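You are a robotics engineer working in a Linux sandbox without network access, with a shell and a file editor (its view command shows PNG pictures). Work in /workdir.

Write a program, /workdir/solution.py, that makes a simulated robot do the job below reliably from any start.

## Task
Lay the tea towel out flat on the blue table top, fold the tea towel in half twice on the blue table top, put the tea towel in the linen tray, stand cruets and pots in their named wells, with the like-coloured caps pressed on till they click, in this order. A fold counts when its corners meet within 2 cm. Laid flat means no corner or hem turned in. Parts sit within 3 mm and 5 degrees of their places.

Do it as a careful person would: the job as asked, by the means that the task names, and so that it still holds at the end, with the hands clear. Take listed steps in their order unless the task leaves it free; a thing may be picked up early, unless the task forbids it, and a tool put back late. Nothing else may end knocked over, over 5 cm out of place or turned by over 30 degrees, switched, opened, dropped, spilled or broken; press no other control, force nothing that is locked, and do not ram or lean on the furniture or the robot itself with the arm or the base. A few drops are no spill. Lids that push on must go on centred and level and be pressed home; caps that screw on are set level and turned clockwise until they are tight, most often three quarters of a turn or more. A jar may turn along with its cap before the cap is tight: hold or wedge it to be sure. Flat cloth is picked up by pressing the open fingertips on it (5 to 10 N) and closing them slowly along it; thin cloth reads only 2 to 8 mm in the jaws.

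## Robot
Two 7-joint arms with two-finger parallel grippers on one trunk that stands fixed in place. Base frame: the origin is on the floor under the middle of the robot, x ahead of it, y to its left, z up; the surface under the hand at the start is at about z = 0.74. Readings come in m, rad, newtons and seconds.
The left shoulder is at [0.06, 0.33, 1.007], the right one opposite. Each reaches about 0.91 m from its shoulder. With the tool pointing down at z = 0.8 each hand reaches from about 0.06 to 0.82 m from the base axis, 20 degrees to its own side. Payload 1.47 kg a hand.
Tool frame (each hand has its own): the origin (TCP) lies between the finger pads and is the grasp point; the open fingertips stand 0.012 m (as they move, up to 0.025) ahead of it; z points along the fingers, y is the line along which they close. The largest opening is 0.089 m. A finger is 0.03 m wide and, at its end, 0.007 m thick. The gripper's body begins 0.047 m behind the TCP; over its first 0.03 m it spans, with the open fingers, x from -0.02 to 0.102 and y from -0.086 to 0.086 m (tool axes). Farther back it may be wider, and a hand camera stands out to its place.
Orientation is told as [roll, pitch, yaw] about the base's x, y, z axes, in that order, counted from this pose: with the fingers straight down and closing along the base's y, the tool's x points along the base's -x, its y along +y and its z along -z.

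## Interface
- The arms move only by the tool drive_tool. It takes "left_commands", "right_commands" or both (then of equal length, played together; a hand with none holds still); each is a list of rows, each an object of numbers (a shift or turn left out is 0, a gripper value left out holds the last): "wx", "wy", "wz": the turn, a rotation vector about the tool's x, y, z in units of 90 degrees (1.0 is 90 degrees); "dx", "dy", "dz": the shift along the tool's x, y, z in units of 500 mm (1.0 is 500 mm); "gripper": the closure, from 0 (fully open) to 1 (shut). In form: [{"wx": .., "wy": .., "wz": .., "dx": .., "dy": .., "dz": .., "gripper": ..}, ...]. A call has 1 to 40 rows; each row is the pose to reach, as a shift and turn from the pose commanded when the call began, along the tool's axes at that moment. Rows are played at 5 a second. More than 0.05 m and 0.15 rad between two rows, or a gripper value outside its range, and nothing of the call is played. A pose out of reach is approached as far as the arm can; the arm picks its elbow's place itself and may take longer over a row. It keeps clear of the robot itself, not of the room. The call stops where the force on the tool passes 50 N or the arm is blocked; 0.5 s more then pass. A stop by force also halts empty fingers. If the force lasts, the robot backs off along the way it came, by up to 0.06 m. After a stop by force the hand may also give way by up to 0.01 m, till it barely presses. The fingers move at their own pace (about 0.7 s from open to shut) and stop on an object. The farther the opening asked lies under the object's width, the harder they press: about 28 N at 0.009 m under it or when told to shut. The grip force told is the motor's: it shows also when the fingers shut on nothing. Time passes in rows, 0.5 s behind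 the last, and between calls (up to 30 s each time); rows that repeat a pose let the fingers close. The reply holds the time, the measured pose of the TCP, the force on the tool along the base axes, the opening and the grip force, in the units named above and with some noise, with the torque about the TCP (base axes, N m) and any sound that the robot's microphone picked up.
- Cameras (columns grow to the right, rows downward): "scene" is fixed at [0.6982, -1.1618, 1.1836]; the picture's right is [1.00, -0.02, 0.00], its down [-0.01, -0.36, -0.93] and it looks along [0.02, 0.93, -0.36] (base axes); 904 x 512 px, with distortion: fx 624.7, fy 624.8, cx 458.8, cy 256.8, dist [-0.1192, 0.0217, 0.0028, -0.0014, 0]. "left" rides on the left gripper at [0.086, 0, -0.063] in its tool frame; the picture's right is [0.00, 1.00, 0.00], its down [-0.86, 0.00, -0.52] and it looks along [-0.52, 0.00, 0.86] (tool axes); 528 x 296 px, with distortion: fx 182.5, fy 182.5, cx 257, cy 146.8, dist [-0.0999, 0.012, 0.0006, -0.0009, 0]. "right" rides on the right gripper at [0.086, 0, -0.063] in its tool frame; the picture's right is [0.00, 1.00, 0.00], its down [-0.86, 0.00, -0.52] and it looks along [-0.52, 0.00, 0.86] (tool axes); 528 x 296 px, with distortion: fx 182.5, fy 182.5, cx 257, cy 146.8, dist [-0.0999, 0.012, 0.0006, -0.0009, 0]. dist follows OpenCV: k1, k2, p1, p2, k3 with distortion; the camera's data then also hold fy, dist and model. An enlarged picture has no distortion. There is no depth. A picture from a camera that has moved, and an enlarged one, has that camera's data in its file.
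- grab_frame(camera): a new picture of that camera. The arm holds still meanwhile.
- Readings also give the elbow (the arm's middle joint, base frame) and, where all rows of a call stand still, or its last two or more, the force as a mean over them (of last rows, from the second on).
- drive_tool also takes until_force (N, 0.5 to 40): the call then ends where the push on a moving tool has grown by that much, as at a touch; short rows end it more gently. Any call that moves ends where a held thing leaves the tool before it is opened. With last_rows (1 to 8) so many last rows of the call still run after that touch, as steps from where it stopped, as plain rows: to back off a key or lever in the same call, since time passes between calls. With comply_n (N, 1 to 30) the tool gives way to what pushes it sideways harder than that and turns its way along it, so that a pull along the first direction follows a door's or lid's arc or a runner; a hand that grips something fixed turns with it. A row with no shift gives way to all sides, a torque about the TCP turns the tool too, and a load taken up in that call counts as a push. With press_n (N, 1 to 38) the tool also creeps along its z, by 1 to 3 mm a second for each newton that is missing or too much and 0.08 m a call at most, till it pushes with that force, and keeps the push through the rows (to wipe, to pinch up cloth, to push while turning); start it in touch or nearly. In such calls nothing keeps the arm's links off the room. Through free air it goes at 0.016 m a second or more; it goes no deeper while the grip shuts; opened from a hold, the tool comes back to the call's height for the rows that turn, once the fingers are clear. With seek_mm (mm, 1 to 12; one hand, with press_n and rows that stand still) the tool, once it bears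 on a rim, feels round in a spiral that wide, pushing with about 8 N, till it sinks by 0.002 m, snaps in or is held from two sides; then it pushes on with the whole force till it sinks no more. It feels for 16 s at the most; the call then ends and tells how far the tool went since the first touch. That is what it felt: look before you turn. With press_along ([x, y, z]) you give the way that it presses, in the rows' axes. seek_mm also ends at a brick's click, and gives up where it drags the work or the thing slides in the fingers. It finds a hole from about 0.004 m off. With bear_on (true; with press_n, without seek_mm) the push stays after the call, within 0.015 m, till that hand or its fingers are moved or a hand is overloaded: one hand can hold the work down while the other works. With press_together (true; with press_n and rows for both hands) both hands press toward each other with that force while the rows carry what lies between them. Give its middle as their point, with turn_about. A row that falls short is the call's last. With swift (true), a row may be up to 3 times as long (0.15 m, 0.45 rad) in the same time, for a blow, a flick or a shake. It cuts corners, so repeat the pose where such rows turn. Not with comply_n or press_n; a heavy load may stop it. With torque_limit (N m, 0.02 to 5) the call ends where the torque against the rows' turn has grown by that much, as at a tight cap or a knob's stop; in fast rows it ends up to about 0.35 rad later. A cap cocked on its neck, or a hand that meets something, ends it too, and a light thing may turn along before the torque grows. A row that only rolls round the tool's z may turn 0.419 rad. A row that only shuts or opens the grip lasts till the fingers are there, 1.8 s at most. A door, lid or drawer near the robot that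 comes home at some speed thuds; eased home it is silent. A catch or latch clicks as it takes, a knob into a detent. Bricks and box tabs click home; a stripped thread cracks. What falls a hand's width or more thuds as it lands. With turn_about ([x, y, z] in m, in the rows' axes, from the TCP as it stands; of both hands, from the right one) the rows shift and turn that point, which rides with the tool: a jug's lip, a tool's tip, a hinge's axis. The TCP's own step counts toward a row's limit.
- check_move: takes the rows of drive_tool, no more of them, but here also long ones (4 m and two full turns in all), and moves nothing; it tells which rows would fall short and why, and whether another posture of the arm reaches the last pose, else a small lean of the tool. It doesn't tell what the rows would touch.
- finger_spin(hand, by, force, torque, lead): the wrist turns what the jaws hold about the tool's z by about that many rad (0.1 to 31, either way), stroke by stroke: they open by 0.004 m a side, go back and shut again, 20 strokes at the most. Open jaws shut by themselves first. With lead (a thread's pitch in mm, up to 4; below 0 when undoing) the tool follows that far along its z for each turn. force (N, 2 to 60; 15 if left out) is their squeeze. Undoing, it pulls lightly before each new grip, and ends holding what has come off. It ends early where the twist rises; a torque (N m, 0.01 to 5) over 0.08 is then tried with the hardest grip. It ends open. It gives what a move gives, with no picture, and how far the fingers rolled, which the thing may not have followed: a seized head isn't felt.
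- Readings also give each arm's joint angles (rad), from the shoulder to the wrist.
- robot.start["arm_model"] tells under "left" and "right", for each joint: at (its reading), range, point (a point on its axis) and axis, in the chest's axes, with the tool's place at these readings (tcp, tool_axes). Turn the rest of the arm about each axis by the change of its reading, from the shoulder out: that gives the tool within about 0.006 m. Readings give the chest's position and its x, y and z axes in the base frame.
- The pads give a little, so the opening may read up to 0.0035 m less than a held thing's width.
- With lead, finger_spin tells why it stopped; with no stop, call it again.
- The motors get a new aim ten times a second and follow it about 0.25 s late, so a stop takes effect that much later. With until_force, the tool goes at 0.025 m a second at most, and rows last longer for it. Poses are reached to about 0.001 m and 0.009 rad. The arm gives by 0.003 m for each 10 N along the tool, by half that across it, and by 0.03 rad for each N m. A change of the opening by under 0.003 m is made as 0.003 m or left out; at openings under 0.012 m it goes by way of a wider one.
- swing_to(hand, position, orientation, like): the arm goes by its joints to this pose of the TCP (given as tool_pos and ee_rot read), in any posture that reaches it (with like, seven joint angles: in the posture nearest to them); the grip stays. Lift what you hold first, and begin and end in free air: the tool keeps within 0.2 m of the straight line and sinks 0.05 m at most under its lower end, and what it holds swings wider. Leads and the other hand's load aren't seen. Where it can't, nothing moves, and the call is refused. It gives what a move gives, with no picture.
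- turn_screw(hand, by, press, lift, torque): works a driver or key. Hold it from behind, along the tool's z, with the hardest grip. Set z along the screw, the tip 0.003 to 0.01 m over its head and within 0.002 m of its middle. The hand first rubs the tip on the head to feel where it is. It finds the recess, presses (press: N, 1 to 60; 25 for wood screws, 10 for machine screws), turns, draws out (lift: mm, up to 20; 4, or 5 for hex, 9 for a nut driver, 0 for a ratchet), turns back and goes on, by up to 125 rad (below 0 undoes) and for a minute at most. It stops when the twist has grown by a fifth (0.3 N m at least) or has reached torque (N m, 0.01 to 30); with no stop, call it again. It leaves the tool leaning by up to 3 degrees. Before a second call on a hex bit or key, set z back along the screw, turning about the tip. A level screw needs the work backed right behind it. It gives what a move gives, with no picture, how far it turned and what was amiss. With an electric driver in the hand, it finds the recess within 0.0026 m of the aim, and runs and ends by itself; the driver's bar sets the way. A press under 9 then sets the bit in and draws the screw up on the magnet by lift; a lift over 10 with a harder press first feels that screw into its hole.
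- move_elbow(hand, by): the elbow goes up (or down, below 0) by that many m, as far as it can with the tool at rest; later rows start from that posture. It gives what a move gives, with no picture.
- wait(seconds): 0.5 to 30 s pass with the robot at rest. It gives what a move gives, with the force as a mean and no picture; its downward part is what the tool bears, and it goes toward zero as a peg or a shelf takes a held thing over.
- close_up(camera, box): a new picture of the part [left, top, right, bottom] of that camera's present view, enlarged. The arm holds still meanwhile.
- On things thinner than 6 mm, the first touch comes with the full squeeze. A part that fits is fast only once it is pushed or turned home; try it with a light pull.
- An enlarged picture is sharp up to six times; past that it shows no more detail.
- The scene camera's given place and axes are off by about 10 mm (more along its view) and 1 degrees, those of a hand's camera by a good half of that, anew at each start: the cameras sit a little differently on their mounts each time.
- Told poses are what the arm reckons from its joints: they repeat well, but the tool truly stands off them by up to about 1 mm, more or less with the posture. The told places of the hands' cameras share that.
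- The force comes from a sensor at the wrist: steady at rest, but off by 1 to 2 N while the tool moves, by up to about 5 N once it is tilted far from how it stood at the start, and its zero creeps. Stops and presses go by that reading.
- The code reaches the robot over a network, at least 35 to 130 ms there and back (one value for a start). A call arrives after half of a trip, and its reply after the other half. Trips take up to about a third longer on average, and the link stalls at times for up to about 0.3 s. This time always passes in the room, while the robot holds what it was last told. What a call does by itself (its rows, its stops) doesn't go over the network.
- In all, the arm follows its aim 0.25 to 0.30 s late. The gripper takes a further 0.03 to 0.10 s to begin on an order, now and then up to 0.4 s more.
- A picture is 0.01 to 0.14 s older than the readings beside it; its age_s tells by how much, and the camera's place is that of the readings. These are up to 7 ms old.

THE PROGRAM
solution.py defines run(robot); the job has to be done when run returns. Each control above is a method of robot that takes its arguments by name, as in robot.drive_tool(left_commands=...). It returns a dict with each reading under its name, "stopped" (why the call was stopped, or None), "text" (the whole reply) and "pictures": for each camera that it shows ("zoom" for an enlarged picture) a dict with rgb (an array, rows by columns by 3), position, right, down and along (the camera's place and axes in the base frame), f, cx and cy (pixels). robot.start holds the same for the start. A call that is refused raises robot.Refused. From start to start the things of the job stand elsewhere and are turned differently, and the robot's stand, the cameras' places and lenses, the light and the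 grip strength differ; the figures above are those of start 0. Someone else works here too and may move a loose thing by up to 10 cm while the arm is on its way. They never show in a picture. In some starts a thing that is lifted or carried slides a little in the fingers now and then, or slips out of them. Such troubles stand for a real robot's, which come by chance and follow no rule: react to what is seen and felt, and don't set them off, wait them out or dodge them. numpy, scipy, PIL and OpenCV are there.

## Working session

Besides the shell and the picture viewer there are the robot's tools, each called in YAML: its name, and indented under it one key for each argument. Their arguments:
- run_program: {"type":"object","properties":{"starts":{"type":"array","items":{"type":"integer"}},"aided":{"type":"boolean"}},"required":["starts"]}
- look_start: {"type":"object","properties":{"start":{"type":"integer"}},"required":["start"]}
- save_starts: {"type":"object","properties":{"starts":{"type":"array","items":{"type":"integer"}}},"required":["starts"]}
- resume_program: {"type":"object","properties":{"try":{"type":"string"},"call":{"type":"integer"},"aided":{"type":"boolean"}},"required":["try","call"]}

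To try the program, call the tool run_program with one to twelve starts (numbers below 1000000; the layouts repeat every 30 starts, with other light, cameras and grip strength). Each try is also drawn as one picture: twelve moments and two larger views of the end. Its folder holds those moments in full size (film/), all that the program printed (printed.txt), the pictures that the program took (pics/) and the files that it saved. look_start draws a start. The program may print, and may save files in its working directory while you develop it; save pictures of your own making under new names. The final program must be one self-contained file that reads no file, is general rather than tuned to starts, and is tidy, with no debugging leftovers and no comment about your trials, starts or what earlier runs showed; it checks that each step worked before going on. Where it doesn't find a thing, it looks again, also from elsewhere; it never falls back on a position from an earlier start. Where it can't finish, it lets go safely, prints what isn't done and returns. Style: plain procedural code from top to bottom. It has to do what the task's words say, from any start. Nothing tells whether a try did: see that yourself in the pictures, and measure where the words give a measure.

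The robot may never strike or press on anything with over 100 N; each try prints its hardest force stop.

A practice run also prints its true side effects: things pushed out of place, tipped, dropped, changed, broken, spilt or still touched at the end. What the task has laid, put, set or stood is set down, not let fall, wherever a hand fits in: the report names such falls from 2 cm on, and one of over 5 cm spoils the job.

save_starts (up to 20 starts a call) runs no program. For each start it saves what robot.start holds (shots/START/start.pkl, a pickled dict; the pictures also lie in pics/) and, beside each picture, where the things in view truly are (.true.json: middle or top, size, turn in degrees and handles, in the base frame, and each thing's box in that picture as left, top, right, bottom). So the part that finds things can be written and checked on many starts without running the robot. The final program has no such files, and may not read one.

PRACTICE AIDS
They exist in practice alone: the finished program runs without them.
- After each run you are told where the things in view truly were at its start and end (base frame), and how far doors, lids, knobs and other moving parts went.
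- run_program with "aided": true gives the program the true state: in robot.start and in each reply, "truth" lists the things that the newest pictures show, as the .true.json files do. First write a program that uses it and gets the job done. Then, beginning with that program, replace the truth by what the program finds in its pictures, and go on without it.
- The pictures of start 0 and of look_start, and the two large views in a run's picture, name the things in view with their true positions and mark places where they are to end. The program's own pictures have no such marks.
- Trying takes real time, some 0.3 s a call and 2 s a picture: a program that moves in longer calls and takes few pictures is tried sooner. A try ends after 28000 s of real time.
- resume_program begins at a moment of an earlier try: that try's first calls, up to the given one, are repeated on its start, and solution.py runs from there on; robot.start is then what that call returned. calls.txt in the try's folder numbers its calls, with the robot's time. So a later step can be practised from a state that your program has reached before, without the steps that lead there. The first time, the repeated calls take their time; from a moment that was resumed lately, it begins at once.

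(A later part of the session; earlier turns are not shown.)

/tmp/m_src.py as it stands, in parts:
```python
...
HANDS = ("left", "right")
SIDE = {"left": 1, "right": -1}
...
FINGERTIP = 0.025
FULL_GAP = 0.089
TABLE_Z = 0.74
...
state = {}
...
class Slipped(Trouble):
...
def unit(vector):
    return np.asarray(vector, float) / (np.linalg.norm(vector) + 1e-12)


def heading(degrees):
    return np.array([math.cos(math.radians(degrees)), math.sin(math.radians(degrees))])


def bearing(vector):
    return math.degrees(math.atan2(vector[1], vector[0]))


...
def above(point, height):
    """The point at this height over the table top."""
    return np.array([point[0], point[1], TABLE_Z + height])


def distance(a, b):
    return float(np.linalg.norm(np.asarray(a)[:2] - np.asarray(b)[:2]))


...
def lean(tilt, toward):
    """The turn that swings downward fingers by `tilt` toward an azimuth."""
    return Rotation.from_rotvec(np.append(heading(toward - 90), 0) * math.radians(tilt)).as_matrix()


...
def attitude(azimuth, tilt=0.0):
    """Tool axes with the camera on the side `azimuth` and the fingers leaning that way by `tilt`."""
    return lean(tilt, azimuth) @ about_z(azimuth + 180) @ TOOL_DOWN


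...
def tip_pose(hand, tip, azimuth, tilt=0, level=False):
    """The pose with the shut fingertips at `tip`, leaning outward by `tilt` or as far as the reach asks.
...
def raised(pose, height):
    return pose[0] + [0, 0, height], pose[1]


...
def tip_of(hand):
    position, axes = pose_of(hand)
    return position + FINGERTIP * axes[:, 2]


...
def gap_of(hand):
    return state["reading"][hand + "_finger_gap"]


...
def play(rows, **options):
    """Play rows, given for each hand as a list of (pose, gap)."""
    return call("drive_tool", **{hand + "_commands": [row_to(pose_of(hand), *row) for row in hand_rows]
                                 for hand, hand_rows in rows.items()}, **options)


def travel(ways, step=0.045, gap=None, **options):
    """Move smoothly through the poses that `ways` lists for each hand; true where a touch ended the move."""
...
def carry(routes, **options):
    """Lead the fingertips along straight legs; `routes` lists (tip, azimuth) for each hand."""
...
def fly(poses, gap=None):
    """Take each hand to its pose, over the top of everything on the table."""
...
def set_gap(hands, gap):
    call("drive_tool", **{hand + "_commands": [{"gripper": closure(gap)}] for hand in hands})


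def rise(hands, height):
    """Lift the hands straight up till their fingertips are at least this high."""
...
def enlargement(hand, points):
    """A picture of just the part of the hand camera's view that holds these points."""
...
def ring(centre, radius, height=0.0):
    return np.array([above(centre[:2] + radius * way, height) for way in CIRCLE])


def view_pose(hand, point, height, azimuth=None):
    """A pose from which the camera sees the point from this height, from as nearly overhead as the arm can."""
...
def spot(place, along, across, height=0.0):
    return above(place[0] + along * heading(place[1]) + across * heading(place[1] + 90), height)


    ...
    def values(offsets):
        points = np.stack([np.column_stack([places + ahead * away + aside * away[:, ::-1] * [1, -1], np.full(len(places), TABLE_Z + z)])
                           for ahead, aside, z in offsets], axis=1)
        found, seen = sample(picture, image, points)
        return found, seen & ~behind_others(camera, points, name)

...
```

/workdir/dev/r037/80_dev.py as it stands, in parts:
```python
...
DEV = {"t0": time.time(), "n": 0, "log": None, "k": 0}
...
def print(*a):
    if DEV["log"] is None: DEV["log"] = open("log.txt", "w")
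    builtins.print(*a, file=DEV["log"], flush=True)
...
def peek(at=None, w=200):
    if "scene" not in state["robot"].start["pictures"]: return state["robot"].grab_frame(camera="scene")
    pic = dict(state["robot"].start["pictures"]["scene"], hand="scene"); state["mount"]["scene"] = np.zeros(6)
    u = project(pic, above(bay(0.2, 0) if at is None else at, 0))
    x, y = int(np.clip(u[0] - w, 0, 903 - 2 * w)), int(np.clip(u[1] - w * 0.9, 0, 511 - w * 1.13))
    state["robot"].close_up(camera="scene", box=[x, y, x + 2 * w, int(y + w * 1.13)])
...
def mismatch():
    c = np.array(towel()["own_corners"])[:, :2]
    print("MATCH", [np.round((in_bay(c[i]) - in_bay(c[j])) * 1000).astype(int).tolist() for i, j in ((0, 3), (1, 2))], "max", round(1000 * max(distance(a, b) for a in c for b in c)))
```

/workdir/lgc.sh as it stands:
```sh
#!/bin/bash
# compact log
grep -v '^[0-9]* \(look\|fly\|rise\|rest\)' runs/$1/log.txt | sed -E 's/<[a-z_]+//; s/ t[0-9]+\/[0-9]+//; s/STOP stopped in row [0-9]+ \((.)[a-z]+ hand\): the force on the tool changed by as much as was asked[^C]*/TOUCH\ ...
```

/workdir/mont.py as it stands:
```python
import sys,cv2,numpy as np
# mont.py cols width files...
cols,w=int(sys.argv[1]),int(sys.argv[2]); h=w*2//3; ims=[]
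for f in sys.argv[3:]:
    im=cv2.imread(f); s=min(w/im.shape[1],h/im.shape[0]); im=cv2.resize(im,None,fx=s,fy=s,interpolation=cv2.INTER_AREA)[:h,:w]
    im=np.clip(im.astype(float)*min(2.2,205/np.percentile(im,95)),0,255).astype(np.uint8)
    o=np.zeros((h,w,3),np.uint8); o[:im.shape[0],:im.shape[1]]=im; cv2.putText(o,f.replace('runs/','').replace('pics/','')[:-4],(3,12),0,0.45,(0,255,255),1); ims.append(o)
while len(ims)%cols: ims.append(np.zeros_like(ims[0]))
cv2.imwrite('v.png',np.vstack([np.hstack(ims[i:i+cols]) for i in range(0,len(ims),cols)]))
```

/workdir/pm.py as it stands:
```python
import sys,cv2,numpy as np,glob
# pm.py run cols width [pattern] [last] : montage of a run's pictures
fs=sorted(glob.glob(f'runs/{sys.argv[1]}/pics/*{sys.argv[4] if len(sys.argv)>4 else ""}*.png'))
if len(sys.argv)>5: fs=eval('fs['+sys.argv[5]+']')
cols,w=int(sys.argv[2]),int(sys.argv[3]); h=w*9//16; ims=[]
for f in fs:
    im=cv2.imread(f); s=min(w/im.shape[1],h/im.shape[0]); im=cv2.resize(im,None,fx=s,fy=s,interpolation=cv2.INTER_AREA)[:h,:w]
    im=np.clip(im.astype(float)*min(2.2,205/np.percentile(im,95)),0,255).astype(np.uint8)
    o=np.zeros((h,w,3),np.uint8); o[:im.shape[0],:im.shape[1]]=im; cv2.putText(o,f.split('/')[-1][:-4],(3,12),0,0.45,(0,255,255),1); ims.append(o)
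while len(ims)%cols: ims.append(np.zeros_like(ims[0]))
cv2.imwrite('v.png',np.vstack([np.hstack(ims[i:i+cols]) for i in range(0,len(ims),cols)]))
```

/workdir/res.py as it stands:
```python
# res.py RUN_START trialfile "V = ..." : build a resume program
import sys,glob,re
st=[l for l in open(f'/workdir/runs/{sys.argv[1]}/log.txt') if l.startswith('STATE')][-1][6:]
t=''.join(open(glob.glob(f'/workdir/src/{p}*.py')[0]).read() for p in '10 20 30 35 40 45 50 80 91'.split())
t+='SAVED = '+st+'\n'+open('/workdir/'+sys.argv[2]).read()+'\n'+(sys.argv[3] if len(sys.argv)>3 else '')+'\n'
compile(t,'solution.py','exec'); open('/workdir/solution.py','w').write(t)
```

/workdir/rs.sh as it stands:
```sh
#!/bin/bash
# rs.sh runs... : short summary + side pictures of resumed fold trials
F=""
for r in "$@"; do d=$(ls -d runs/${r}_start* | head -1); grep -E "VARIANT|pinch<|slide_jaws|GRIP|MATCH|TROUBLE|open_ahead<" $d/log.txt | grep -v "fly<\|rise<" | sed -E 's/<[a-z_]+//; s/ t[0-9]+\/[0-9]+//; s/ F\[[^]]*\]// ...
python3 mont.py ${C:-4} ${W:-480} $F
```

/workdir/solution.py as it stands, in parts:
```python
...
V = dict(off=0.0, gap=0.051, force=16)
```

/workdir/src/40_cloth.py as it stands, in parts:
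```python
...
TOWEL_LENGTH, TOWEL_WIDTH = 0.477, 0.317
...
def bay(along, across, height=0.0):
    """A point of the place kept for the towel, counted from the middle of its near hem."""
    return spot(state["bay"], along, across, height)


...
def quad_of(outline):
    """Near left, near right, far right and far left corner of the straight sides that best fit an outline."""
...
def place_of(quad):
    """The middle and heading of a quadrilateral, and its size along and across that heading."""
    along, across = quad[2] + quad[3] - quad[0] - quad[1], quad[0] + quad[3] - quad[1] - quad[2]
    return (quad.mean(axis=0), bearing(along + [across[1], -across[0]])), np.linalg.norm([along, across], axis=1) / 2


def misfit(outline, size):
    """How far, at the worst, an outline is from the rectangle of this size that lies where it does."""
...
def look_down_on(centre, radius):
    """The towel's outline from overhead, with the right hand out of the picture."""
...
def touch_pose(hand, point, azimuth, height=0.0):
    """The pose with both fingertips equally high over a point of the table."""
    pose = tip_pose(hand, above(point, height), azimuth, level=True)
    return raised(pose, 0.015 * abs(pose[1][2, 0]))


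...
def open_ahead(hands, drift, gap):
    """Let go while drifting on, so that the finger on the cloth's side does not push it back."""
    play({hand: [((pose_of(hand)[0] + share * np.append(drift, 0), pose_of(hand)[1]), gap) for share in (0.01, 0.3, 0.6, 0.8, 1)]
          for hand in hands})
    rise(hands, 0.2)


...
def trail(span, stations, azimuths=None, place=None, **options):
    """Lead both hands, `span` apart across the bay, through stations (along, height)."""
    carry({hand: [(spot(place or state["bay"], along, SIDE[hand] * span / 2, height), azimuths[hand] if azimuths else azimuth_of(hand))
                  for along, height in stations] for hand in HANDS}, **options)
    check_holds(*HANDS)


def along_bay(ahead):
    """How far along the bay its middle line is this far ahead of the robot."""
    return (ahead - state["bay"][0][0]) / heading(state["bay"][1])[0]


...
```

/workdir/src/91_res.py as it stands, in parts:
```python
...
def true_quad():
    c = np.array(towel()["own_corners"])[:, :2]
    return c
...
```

View /workdir/v.png

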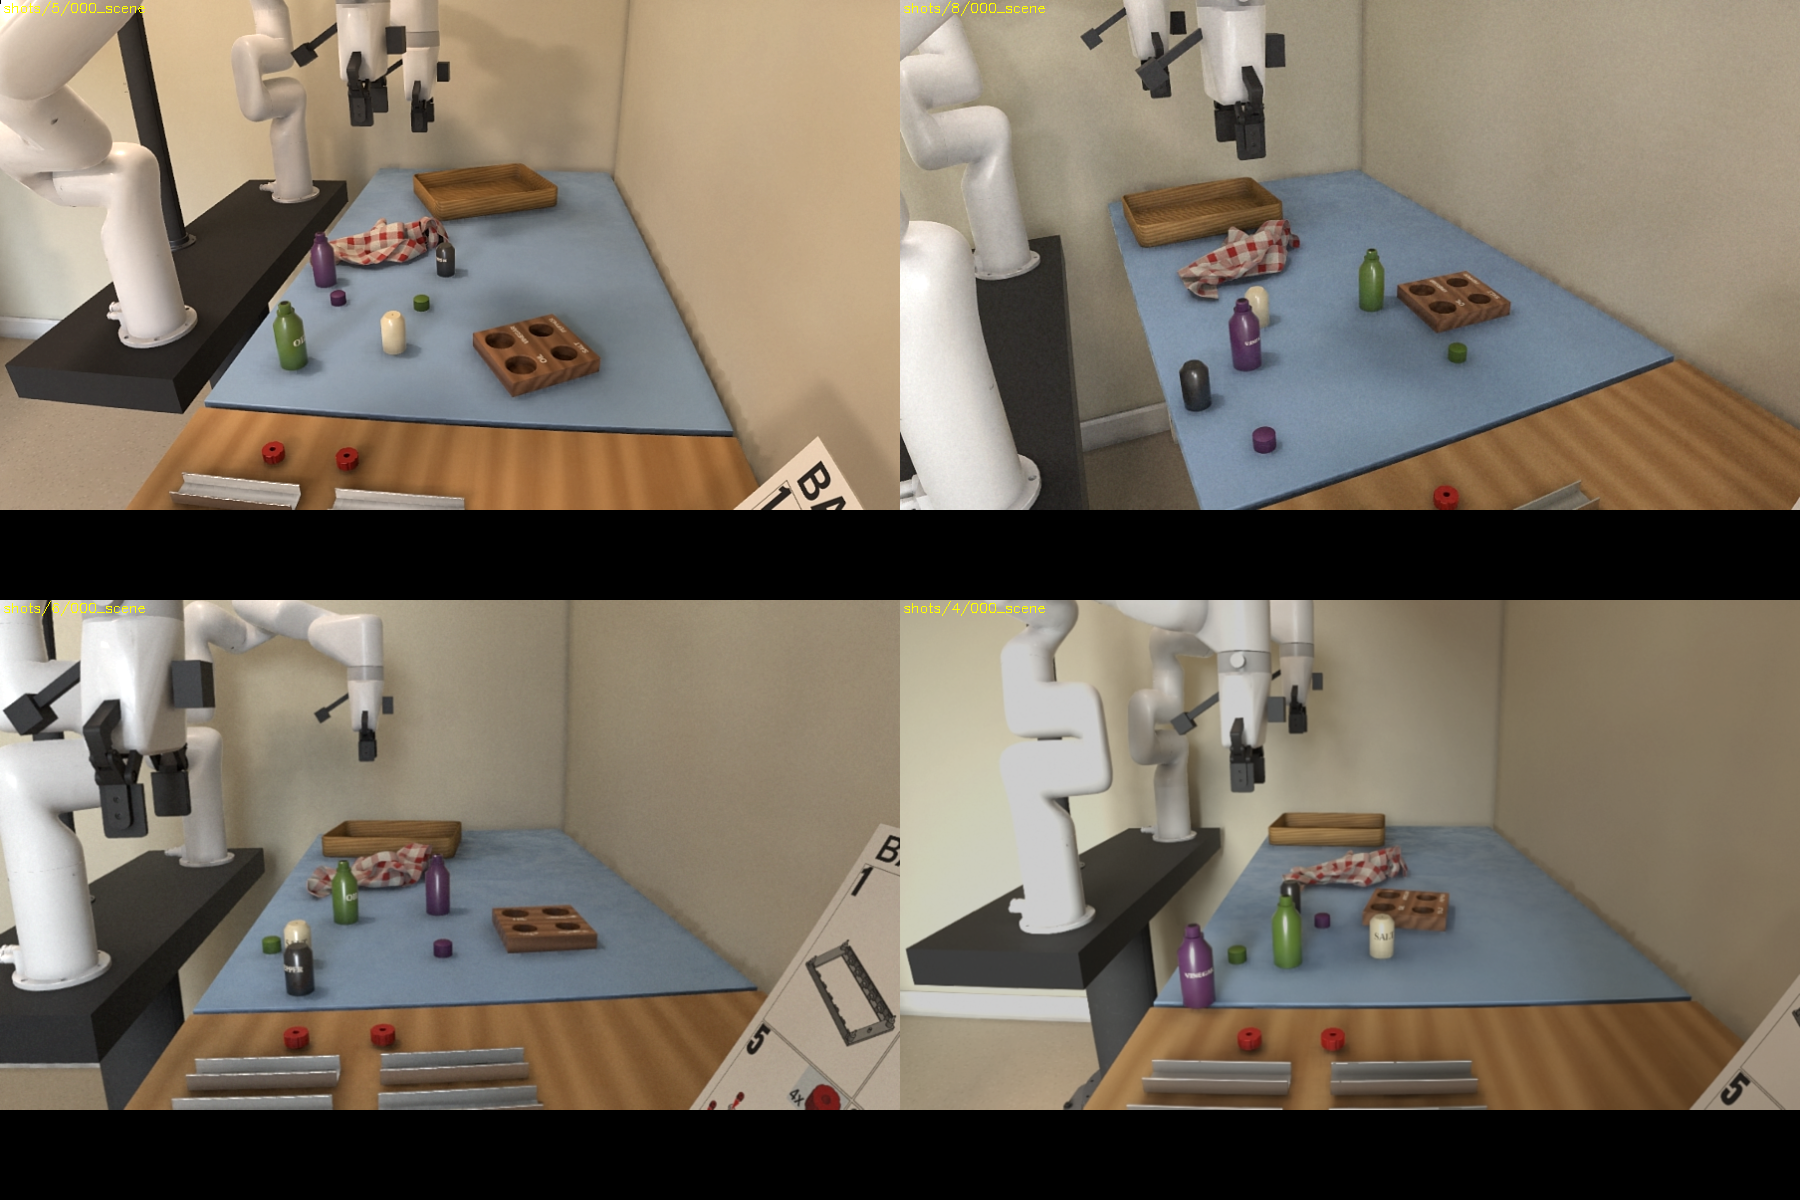

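```bash
cd /workdir
cat t/kin.py | head -70; cat > t/f3.py <<'EOF'
def slide_jaws(poses, start, end, force, drift=(0, 0), settle=3, tail=2):
    shares = [0] * settle + list(np.linspace(0, 1, round(abs(start - end) / 0.005) + 1)[1:]) + [1] * tail
    play({hand: [((position + share * np.append(drift, 0) + 0.0001 * (1 + i % 2) * axes[:, 0], axes), start + share * (end - start))
                 for i, share in enumerate(shares)] for hand, (position, axes) in poses.items()},
         press_n=force, press_along=unit(-sum(axes[2] * [1, 0, 1] for _, axes in poses.values())).tolist())
def side(place):
    peek(spot(place, 0, -0.12), 70)
def fold2():
    c = true_quad()
    far, near = (c[[0, 3]], c[[1, 2]]) if c[0, 0] > c[1, 0] else (c[[1, 2]], c[[0, 3]])
    yaw = bearing(far.mean(axis=0) - near.mean(axis=0))
    mid = c.mean(axis=0) + 0.117 * heading(yaw + 90)
    place, size = (mid + V["off"] * heading(yaw), yaw), (0.317, 0.234)
    half, span, yaw = size[0] / 2, size[1] - V.get("inset", 0.07), state["bay"][1]
    grasps = {hand: (spot(place, 0, SIDE[hand] * span / 2), place[1] + 90 * SIDE[hand]) for hand in HANDS}
    print("VARIANT", V)
    gap, mid = V["gap"], V["mid"]
    fly({hand: touch_pose(hand, *grasp, 0.05) for hand, grasp in grasps.items()}, gap=gap)
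    poses = {hand: touch_pose(hand, *grasp, 0.003) for hand, grasp in grasps.items()}
    travel({hand: [pose] for hand, pose in poses.items()}, step=0.025)
    slide_jaws(poses, gap, mid, V["force"], tail=1)
    side(place)
    poses = {hand: touch_pose(hand, *grasp, V.get("h", 0.003)) for hand, grasp in grasps.items()}
    play({hand: [(raised(pose, 0.0001 * (i % 2)), g) for i, g in enumerate([mid] * 2 + list(np.linspace(mid, 0.0, 7)[1:]) + [0] * 2)] for hand, pose in poses.items()})
    set_gap(list(grasps), 0.0)
    print("GRIP", [gap_of(hand) for hand in HANDS]); side(place)
    span = distance(tip_of("left"), tip_of("right")) - 0.003
    trail(span, [(-half / 4, half + 0.015)], place=place, step=0.03)
    edge, azimuths = along_bay(state["table"][0][0]), {hand: yaw + 90 * SIDE[hand] for hand in HANDS}
    trail(span, [(edge - 0.05, half + 0.015), (edge - 0.05, half - 0.06)], azimuths, step=0.04)
    trail(span, [(half - 0.08, 0.05), (half - 0.01, 0.012)], azimuths, step=0.025)
    open_ahead(HANDS, 0.05 * heading(yaw), 0.06)
    mismatch(); peek(bay(0.08, -0.1), 70)
OVERHANG = 0.035
def slide_to_edge(place, size):
    goal = (np.array([state["table"][0][0] + size[1] / 2 - OVERHANG, place[0][1]]), -90)
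    def pose(share, height):
        now = [start + share * (end - start) for start, end in zip(place, goal)]
        return touch_pose("left", spot(now, 0, -0.03) + [0.04 * math.sin(math.pi * share), 0, 0], now[1] + 90, height)
    fly({"left": pose(0, 0.04)}, gap=0.075)
    travel({"left": [pose(0, 0.003)]}, step=0.02)
    shares = [0.001, 0.002, 0.003, 0.004] + list(np.linspace(0.02, 1, 22))
    play({"left": [(pose(share, 0.003), None) for share in shares]}, press_n=4)
    rise(["left"], 0.09)
    return goal
def scoop_pose(aside, ahead, height, gap, tilt=40):
    axes = lean(tilt, 0) @ attitude(90)
    tip = np.array([state["table"][0][0] + ahead, aside, TABLE_Z + height])
    return tip + gap / 2 * axes[:, 1] - (FINGERTIP - 0.013 * (gap / FULL_GAP) ** 3.8) * axes[:, 2], axes
def transfer(place, size):
    tray = state["tray"]
    goal = slide_to_edge(place, size)
    aside = goal[0][1] + size[0] / 2 - V.get("from", 0.05)
    travel({"left": [scoop_pose(aside, -0.055, 0.04, 0.075), scoop_pose(aside, -0.04, -0.005, 0.075), scoop_pose(aside, -0.022, -0.03, 0.075)]}, step=0.025)
    peek([state["table"][0][0], aside], 70)
    way = [(-0.015, -0.03, 0.075), (-0.012, -0.022, 0.075), (-0.011, -0.012, 0.07), (-0.01, -0.003, 0.06), (-0.007, 0.005, 0.045), (-0.002, 0.01, 0.03), (0.003, 0.012, 0.015), (0.005, 0.013, 0.0), (0.005, 0.0131, 0.0)]
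    play({"left": [(scoop_pose(aside, *station), station[2]) for station in way]})
    set_gap(["left"], 0)
    print("GRIP", gap_of("left")); peek([state["table"][0][0], aside], 70)
    edge = state["table"][0][0]
    travel({"left": [tip_pose("left", above((edge + 0.06, aside), 0.12), 90), tip_pose("left", above((edge + 0.11, aside), 0.29), 90)]}, step=0.03)
    off = V.get("lat", 0.02)
    carry({"left": [(spot(tray, -0.11, off, 0.29), tray[1] + 90)]}, step=0.03)
    peek(tray[0], 130)
    carry({"left": [(spot(tray, along, off, height), tray[1] + 90) for along, height in ((-0.125, 0.235), (-0.09, 0.2), (-0.01, 0.12), (0.085, 0.02))]}, step=0.02)
    peek(tray[0], 130)
    open_ahead(["left"], 0.025 * heading(tray[1]), 0.04)
    fly({"left": view_pose("left", state["tray"][0] - [0, 0.08], 0.4, 0)})
    enlargement("left", ring(state["tray"][0], 0.2)); mismatch()
def trial():
    fold2()
    outline = look_down_on(bay(0.1, 0), 0.22); misfit(outline, (TOWEL_WIDTH / 2, TOWEL_LENGTH / 2))
    DEV["joints"] = 1
    transfer(*place_of(quad_of(outline)))
EOF
python3 res.py 037_start2 t/f3.py 'V = dict(off=0.0, gap=0.06, mid=0.042, force=15)'
```

```text
# kinematic dry run of the cloth pipeline: DLS arm, stubbed vision
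import sys; sys.path.insert(0,'/workdir/t')
import os; os.environ['OMP_NUM_THREADS']='1'; os.environ['OPENBLAS_NUM_THREADS']='1'
from ld import *
import ik as IK, inspect, time
from scipy.spatial.transform import Rotation as R
M=IK.M; D=np.diag([-1.,1,-1])
PRE={h:(np.array(M[h]['point'],float),np.array(M[h]['axis'],float)/np.linalg.norm(M[h]['axis'],axis=1,keepdims=True),np.array(M[h]['tcp']),np.array(M[h]['tool_axes']).T,np.array(M[h]['at']),np.array(M[h]['range'])) for h in ('left','right')}
def fkj(h,q):
    P0,A0,p,T,at,_=PRE[h]; rs=R.from_rotvec(A0*(q-at)[:,None]).as_matrix(); Q=np.eye(3); t=np.zeros(3); P=np.zeros((7,3)); A=np.zeros((7,3))
    for i in range(7):
        P[i]=Q@P0[i]+t; A[i]=Q@A0[i]; t=t+Q@(P0[i]-rs[i]@P0[i]); Q=Q@rs[i]
    p=Q@p+t
    return p+[0,0,1.007],Q@T,np.vstack([np.cross(A,p-P).T,A.T]),P+[0,0,1.007]
def solve(h,q,t,n=4):
    rg=PRE[h][5]
    for it in range(n):
        p,T,J,_=fkj(h,q); e=np.r_[t[0]-p,R.from_matrix(t[1]@T.T).as_rotvec()]
        if np.abs(e).max()<2e-4: break
        dq=J.T@np.linalg.solve(J@J.T+1e-4*np.eye(6),e); q=np.clip(q+dq*min(1,0.3/np.abs(dq).max()),rg[:,0],rg[:,1])
    p,T,J,P=fkj(h,q)
    return q,np.linalg.norm(t[0]-p),R.from_matrix(t[1]@T.T).magnitude(),P
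class Fake:
    class Refused(Exception): pass
    def __init__(s,m):
        s.m=m; s.r=dict(t=0,stopped=None); s.q={}; s.notes={}
        for h in m.HANDS:
            s.r[h+'_finger_gap']=.089; s.r[h+'_grip_force']=20; s.r[h+'_ft_torque']=0
            s.swing_to(h,m.REST[h],R.from_matrix(m.attitude(0,5)@D).as_euler('xyz'),[0,-.3,0,1.9,0,1.3,0])
    def P(s,h): return np.array(s.r[h+'_tool_pos']),R.from_euler('xyz',s.r[h+'_ee_rot']).as_matrix()@D
    def put(s,h,p,T): s.r[h+'_tool_pos']=list(p); s.r[h+'_ee_rot']=list(R.from_matrix(T@D).as_euler('xyz'))
    def swing_to(s,hand,position,orientation,like):
        s.r[hand+'_tool_pos']=position; s.r[hand+'_ee_rot']=orientation; s.q[hand]=solve(hand,np.array(like,float),s.P(hand),60)[0]; s.r['t']+=2; return dict(s.r)
    def wait(s,seconds): return dict(s.r)
    def note(s,what,v):
        who=[f.function+(':%d'%f.lineno if f.function in s.lines else '') for f in inspect.stack(0)[2:10] if f.function not in ('call','play','travel','carry','trail','<module>','go')][:2]
        k=what+' '+'<'.join(who); s.notes[k]=max(s.notes.get(k,-9e9),round(v))
    lines=()
    def drive_tool(s,**k):
        m=s.m; hs=[h for h in m.HANDS if h+'_commands' in k]; o={h:s.P(h) for h in hs}
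        n=len(k[hs[0]+'_commands']); assert 1<=n<=40 and all(len(k[h+'_commands'])==n for h in hs)
        for i in range(n):
            for h in hs:
                w=k[h+'_commands'][i]; p0,R0=o[h]; p,T=s.P(h)
                q=p0+R0@[w.get(a,0)*.5 for a in('dx','dy','dz')]; Q=R0@R.from_rotvec([w.get(a,0)*np.pi/2 for a in('wx','wy','wz')]).as_matrix()
                assert np.linalg.norm(q-p)<=.05 and R.from_matrix(T.T@Q).magnitude()<=.15,(np.linalg.norm(q-p),R.from_matrix(T.T@Q).magnitude())
                if 'gripper' in w: s.r[h+'_finger_gap']=max(.002,.089*(1-w['gripper']))
                s.put(h,q,Q); s.q[h],e,a,P=solve(h,s.q[h],(q,Q),8)
                if e>.004 or a>.04: s.note(h[0]+' short'+str([j+1 for j in range(7) if min(abs(s.q[h][j]-PRE[h][5][j]))<.01]),e*1000+a*100)
                if s.q[h][5]<0: s.note(h[0]+' J6neg',-np.degrees(s.q[h][5]))
                if h=='left' and P[3][1]>m.state['table'][1][1]-.09: s.note('elbow-wall',1000*(P[3][1]-m.state['table'][1][1]+.09))
            pts={h:s.P(h)[0]+m.hand_points(s.r[h+'_finger_gap'])@s.P(h)[1].T for h in m.HANDS}
            d=np.linalg.norm(pts['left'][:,None]-pts['right'],axis=-1).min()
            if d<.02: s.note('hands',20-1000*d)
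            for h in hs:
                b=pts[h][-37:]
                low=b[m.on_table(b,-.01)][:,2].min(initial=9)-.74
                if low<.008: s.note(h[0]+' body-table',8-1000*low)
                for kind,size,hh in (('tray',m.TRAY_SIZE,.05),('stand',m.STAND_SIZE,.024)):
                    c=m.clear_of(pts[h],m.state[kind],size); g=np.maximum(c if kind=='stand' else np.abs(c+.006)-.006,pts[h][:,2]-.74-hh).min()
                    if g<.004: s.note(h[0]+' '+kind,4-1000*g)
        s.r['t']+=.5+.2*n
        return dict(s.r)
def setup(s,parts=(10,20,30,35,40,45,50)):
    m=load(*parts); S=m.state; m.print=lambda *a:0; m.peek=lambda *a:0; th=truth(s)
    top=np.array(th.get('blue table top_top',{'top':[.68,.05]})['top'][:2]); S['table']=(top-[.345,.545],top+[.345,.545])
    for k,name in (('tray','linen tray_top'),('stand','wooden cruet stand')):
        t=th[name]; S[k]=(np.array(t.get('top',t.get('centre'))[:2]),m.wrap(t['yaw'],180))
    S['things']={name:np.array(th[name.replace(' cap',' cruet cap')]['centre'][:2]) for name in m.SHAPE}; S['heap']=[]
    m.plan_bay(); f=Fake(m); S.update(robot=f,reading=dict(f.r)); return m,S,f,th
```

resume_program:
  try: "037_start2"
  call: 159
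  aided: true

```text
start 2: the program ran to its end; ended at 390 s after 39 calls; force stops 0; side effects: none; picture: runs/044_start2/film.png
truly, at the start (base frame, m): tea towel middle [0.581, -0.034, 0.762], its own corners [[0.698, -0.042, 0.741], [0.631, 0.011, 0.741], [0.455, -0.114, 0.741], [0.541, -0.016, 0.796]], 19% lying open; blue table top top [0.68, 0.0, 0.74], turned 90.0 degrees; linen tray top [0.63, 0.384, 0.745], turned 176.0 degrees; wooden cruet stand middle [0.738, -0.421, 0.752], turned 144.0 degrees; oil cruet middle [0.618, -0.153, 0.791], turned -157.0 degrees; vinegar cruet middle [0.442, -0.494, 0.791], turned 171.0 degrees; salt pot middle [0.415, -0.425, 0.77], turned 157.0 degrees; pepper pot middle [0.45, -0.314, 0.77], turned -113.0 degrees; green cruet cap middle [0.458, -0.241, 0.75], turned -139.0 degrees; purple cruet cap middle [0.523, -0.406, 0.75], turned 154.0 degrees; red thumb nut middle [0.47, -0.64, 0.748], turned 90.0 degrees; red thumb nut middle [0.56, -0.64, 0.748], turned 90.0 degrees; silver trough middle [0.45, -0.703, 0.748], turned -90.0 degrees; linen tray middle [0.63, 0.384, 0.765], turned 176.0 degrees
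truly, at the end (base frame, m): tea towel middle [0.64, 0.375, 0.753], its own corners [[0.755, 0.432, 0.754], [0.763, 0.435, 0.746], [0.783, 0.413, 0.753], [0.738, 0.42, 0.755]], 26% lying open; blue table top top [0.68, 0.0, 0.74], turned 90.0 degrees; linen tray top [0.63, 0.384, 0.745], turned 176.0 degrees; wooden cruet stand middle [0.738, -0.421, 0.752], turned 144.0 degrees; oil cruet middle [0.621, -0.32, 0.791], turned -172.0 degrees; vinegar cruet middle [0.442, -0.494, 0.791], turned 171.0 degrees; salt pot middle [0.415, -0.425, 0.77], turned 157.0 degrees; pepper pot middle [0.45, -0.314, 0.77], turned -113.0 degrees; green cruet cap middle [0.458, -0.241, 0.75], turned -139.0 degrees; purple cruet cap middle [0.523, -0.406, 0.75], turned 154.0 degrees; linen tray middle [0.63, 0.384, 0.765], turned 176.0 degrees; red thumb nut middle [0.47, -0.64, 0.748], turned 90.0 degrees; silver trough middle [0.45, -0.703, 0.748], turned -90.0 degrees; red thumb nut middle [0.56, -0.64, 0.748], turned 90.0 degrees
```

```bash
cd /workdir; ./lgc.sh 044_start2 220 | sed -E 's/ E\[[^]]*\]//'; python3 pm.py 044_start2 3 640 zoom -9:
```

```text
1 resume C[[314,-118,1],[-4,-106,2],[-5,-108,4],[310,-121,4]] o0.50
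VARIANT {'off': 0.0, 'gap': 0.06, 'mid': 0.042, 'force': 15}
6 fold2 L[518,85,768] F[0,-1,0] g59.7/0 R[510,-78,768] F[0,0,0] g60.0/0 C[[314,-118,1],[-4,-106,2],[-5,-108,4],[310,-121,4]] o0.50
7 slide_jaws2 L[521,83,766] F[-1,0,14] g41.7/3 R[514,-76,766] F[-2,1,15] g41.1/3 C[[306,-120,1],[7,-108,2],[6,-110,4],[302,-123,4]] o0.47
9 fold2 L[518,85,767] F[-1,-1,13] g5.3/5 R[512,-77,767] F[1,3,9] g3.6/28 C[[292,-116,1],[18,-107,3],[26,-114,2],[282,-119,4]] o0.44
10 set_gap2 L[518,85,767] F[-1,-2,13] g5.3/5 R[512,-77,767] F[1,3,9] g3.6/28 C[[292,-116,1],[18,-107,3],[26,-114,2],[282,-119,4]] o0.44
GRIP [0.0053, 0.0036]
12 trail2 L[476,87,931] F[0,-1,0] g4.8/4 R[470,-78,932] F[0,0,0] g3.6/28 C[[126,-116,26],[105,-117,26],[106,-130,44],[124,-119,45]] o0.07
13 trail2 L[281,79,864] F[0,0,0] g4.8/3 R[281,-79,864] F[0,0,0] g3.6/28 C[[-67,-119,-42],[-86,-120,-41],[-80,-136,-23],[-59,-123,-23]] o0.07
14 trail2 L[505,81,778] F[0,-1,1] g4.8/4 R[506,-80,779] F[-1,0,3] g3.6/28 C[[20,-124,1],[17,-125,6],[32,-138,1],[41,-128,1]] o0.23
15 open_ahead2 L[555,81,777] F[0,0,0] g59.7/0 R[555,-80,777] F[0,0,0] g59.7/0 C[[20,-124,1],[16,-125,6],[32,-138,1],[41,-128,1]] o0.27
MATCH [[-21, 4], [-16, 13]] max 25
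LOOK [[20, -124], [16, -125], [32, -138], [41, -128]] 0.26
FIT [168. 242.] [2. 7. 5. 5.] [-5. 10.]
23 slide_to_edge L[453,-39,768] F[0,0,0] g74.5/0 J[16,34,29,111,-24,42,153] C[[20,-124,1],[16,-125,6],[32,-138,1],[41,-128,1]] o0.26
24 slide_to_edge L[388,-11,761] F[1,-1,4] g74.8/1 J[-1,31,47,126,-38,37,73] C[[-43,66,-13],[-50,70,-2],[-58,56,-15],[-46,46,-17]] o0.27
26 transfer L[325,24,749] F[0,-1,0] g74.5/0 J[-45,-47,125,154,38,-5,142] C[[-43,67,-15],[-51,71,-5],[-56,57,-19],[-45,46,-20]] o0.27
28 transfer L[320,25,772] F[0,0,0] g13.3/28 J[-37,-45,117,155,39,-1,141] C[[-38,64,28],[-36,68,36],[-39,56,21],[-32,44,18]] o0.26
29 set_gap L[320,25,772] F[0,0,0] g13.3/28 J[-37,-45,117,155,39,-1,141] C[[-38,64,28],[-36,68,36],[-39,56,21],[-32,44,18]] o0.26
GRIP 0.0133
31 transfer L[440,25,1056] F[0,-1,0] g5.6/6 J[-60,-13,91,101,13,79,119] C[[79,62,312],[89,67,316],[77,55,311],[82,44,305]] o0.08
32 transfer L[524,413,1054] F[0,0,0] g5.6/7 J[-53,-2,43,104,1,77,75] C[[166,451,310],[176,455,314],[164,444,309],[167,432,303]] o0.08
34 transfer L[718,398,786] F[0,-1,3] g4.8/28 J[-27,55,33,72,-31,62,95] C[[357,435,42],[370,440,47],[358,429,41],[361,417,35]] o0.20
36 open_ahead L[743,396,784] F[0,0,0] g39.9/0 J[-23,61,32,61,-30,66,94] C[[399,433,14],[407,435,6],[405,417,26],[382,420,15]] o0.25
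MATCH [[17, 12], [-20, 22]] max 46
```

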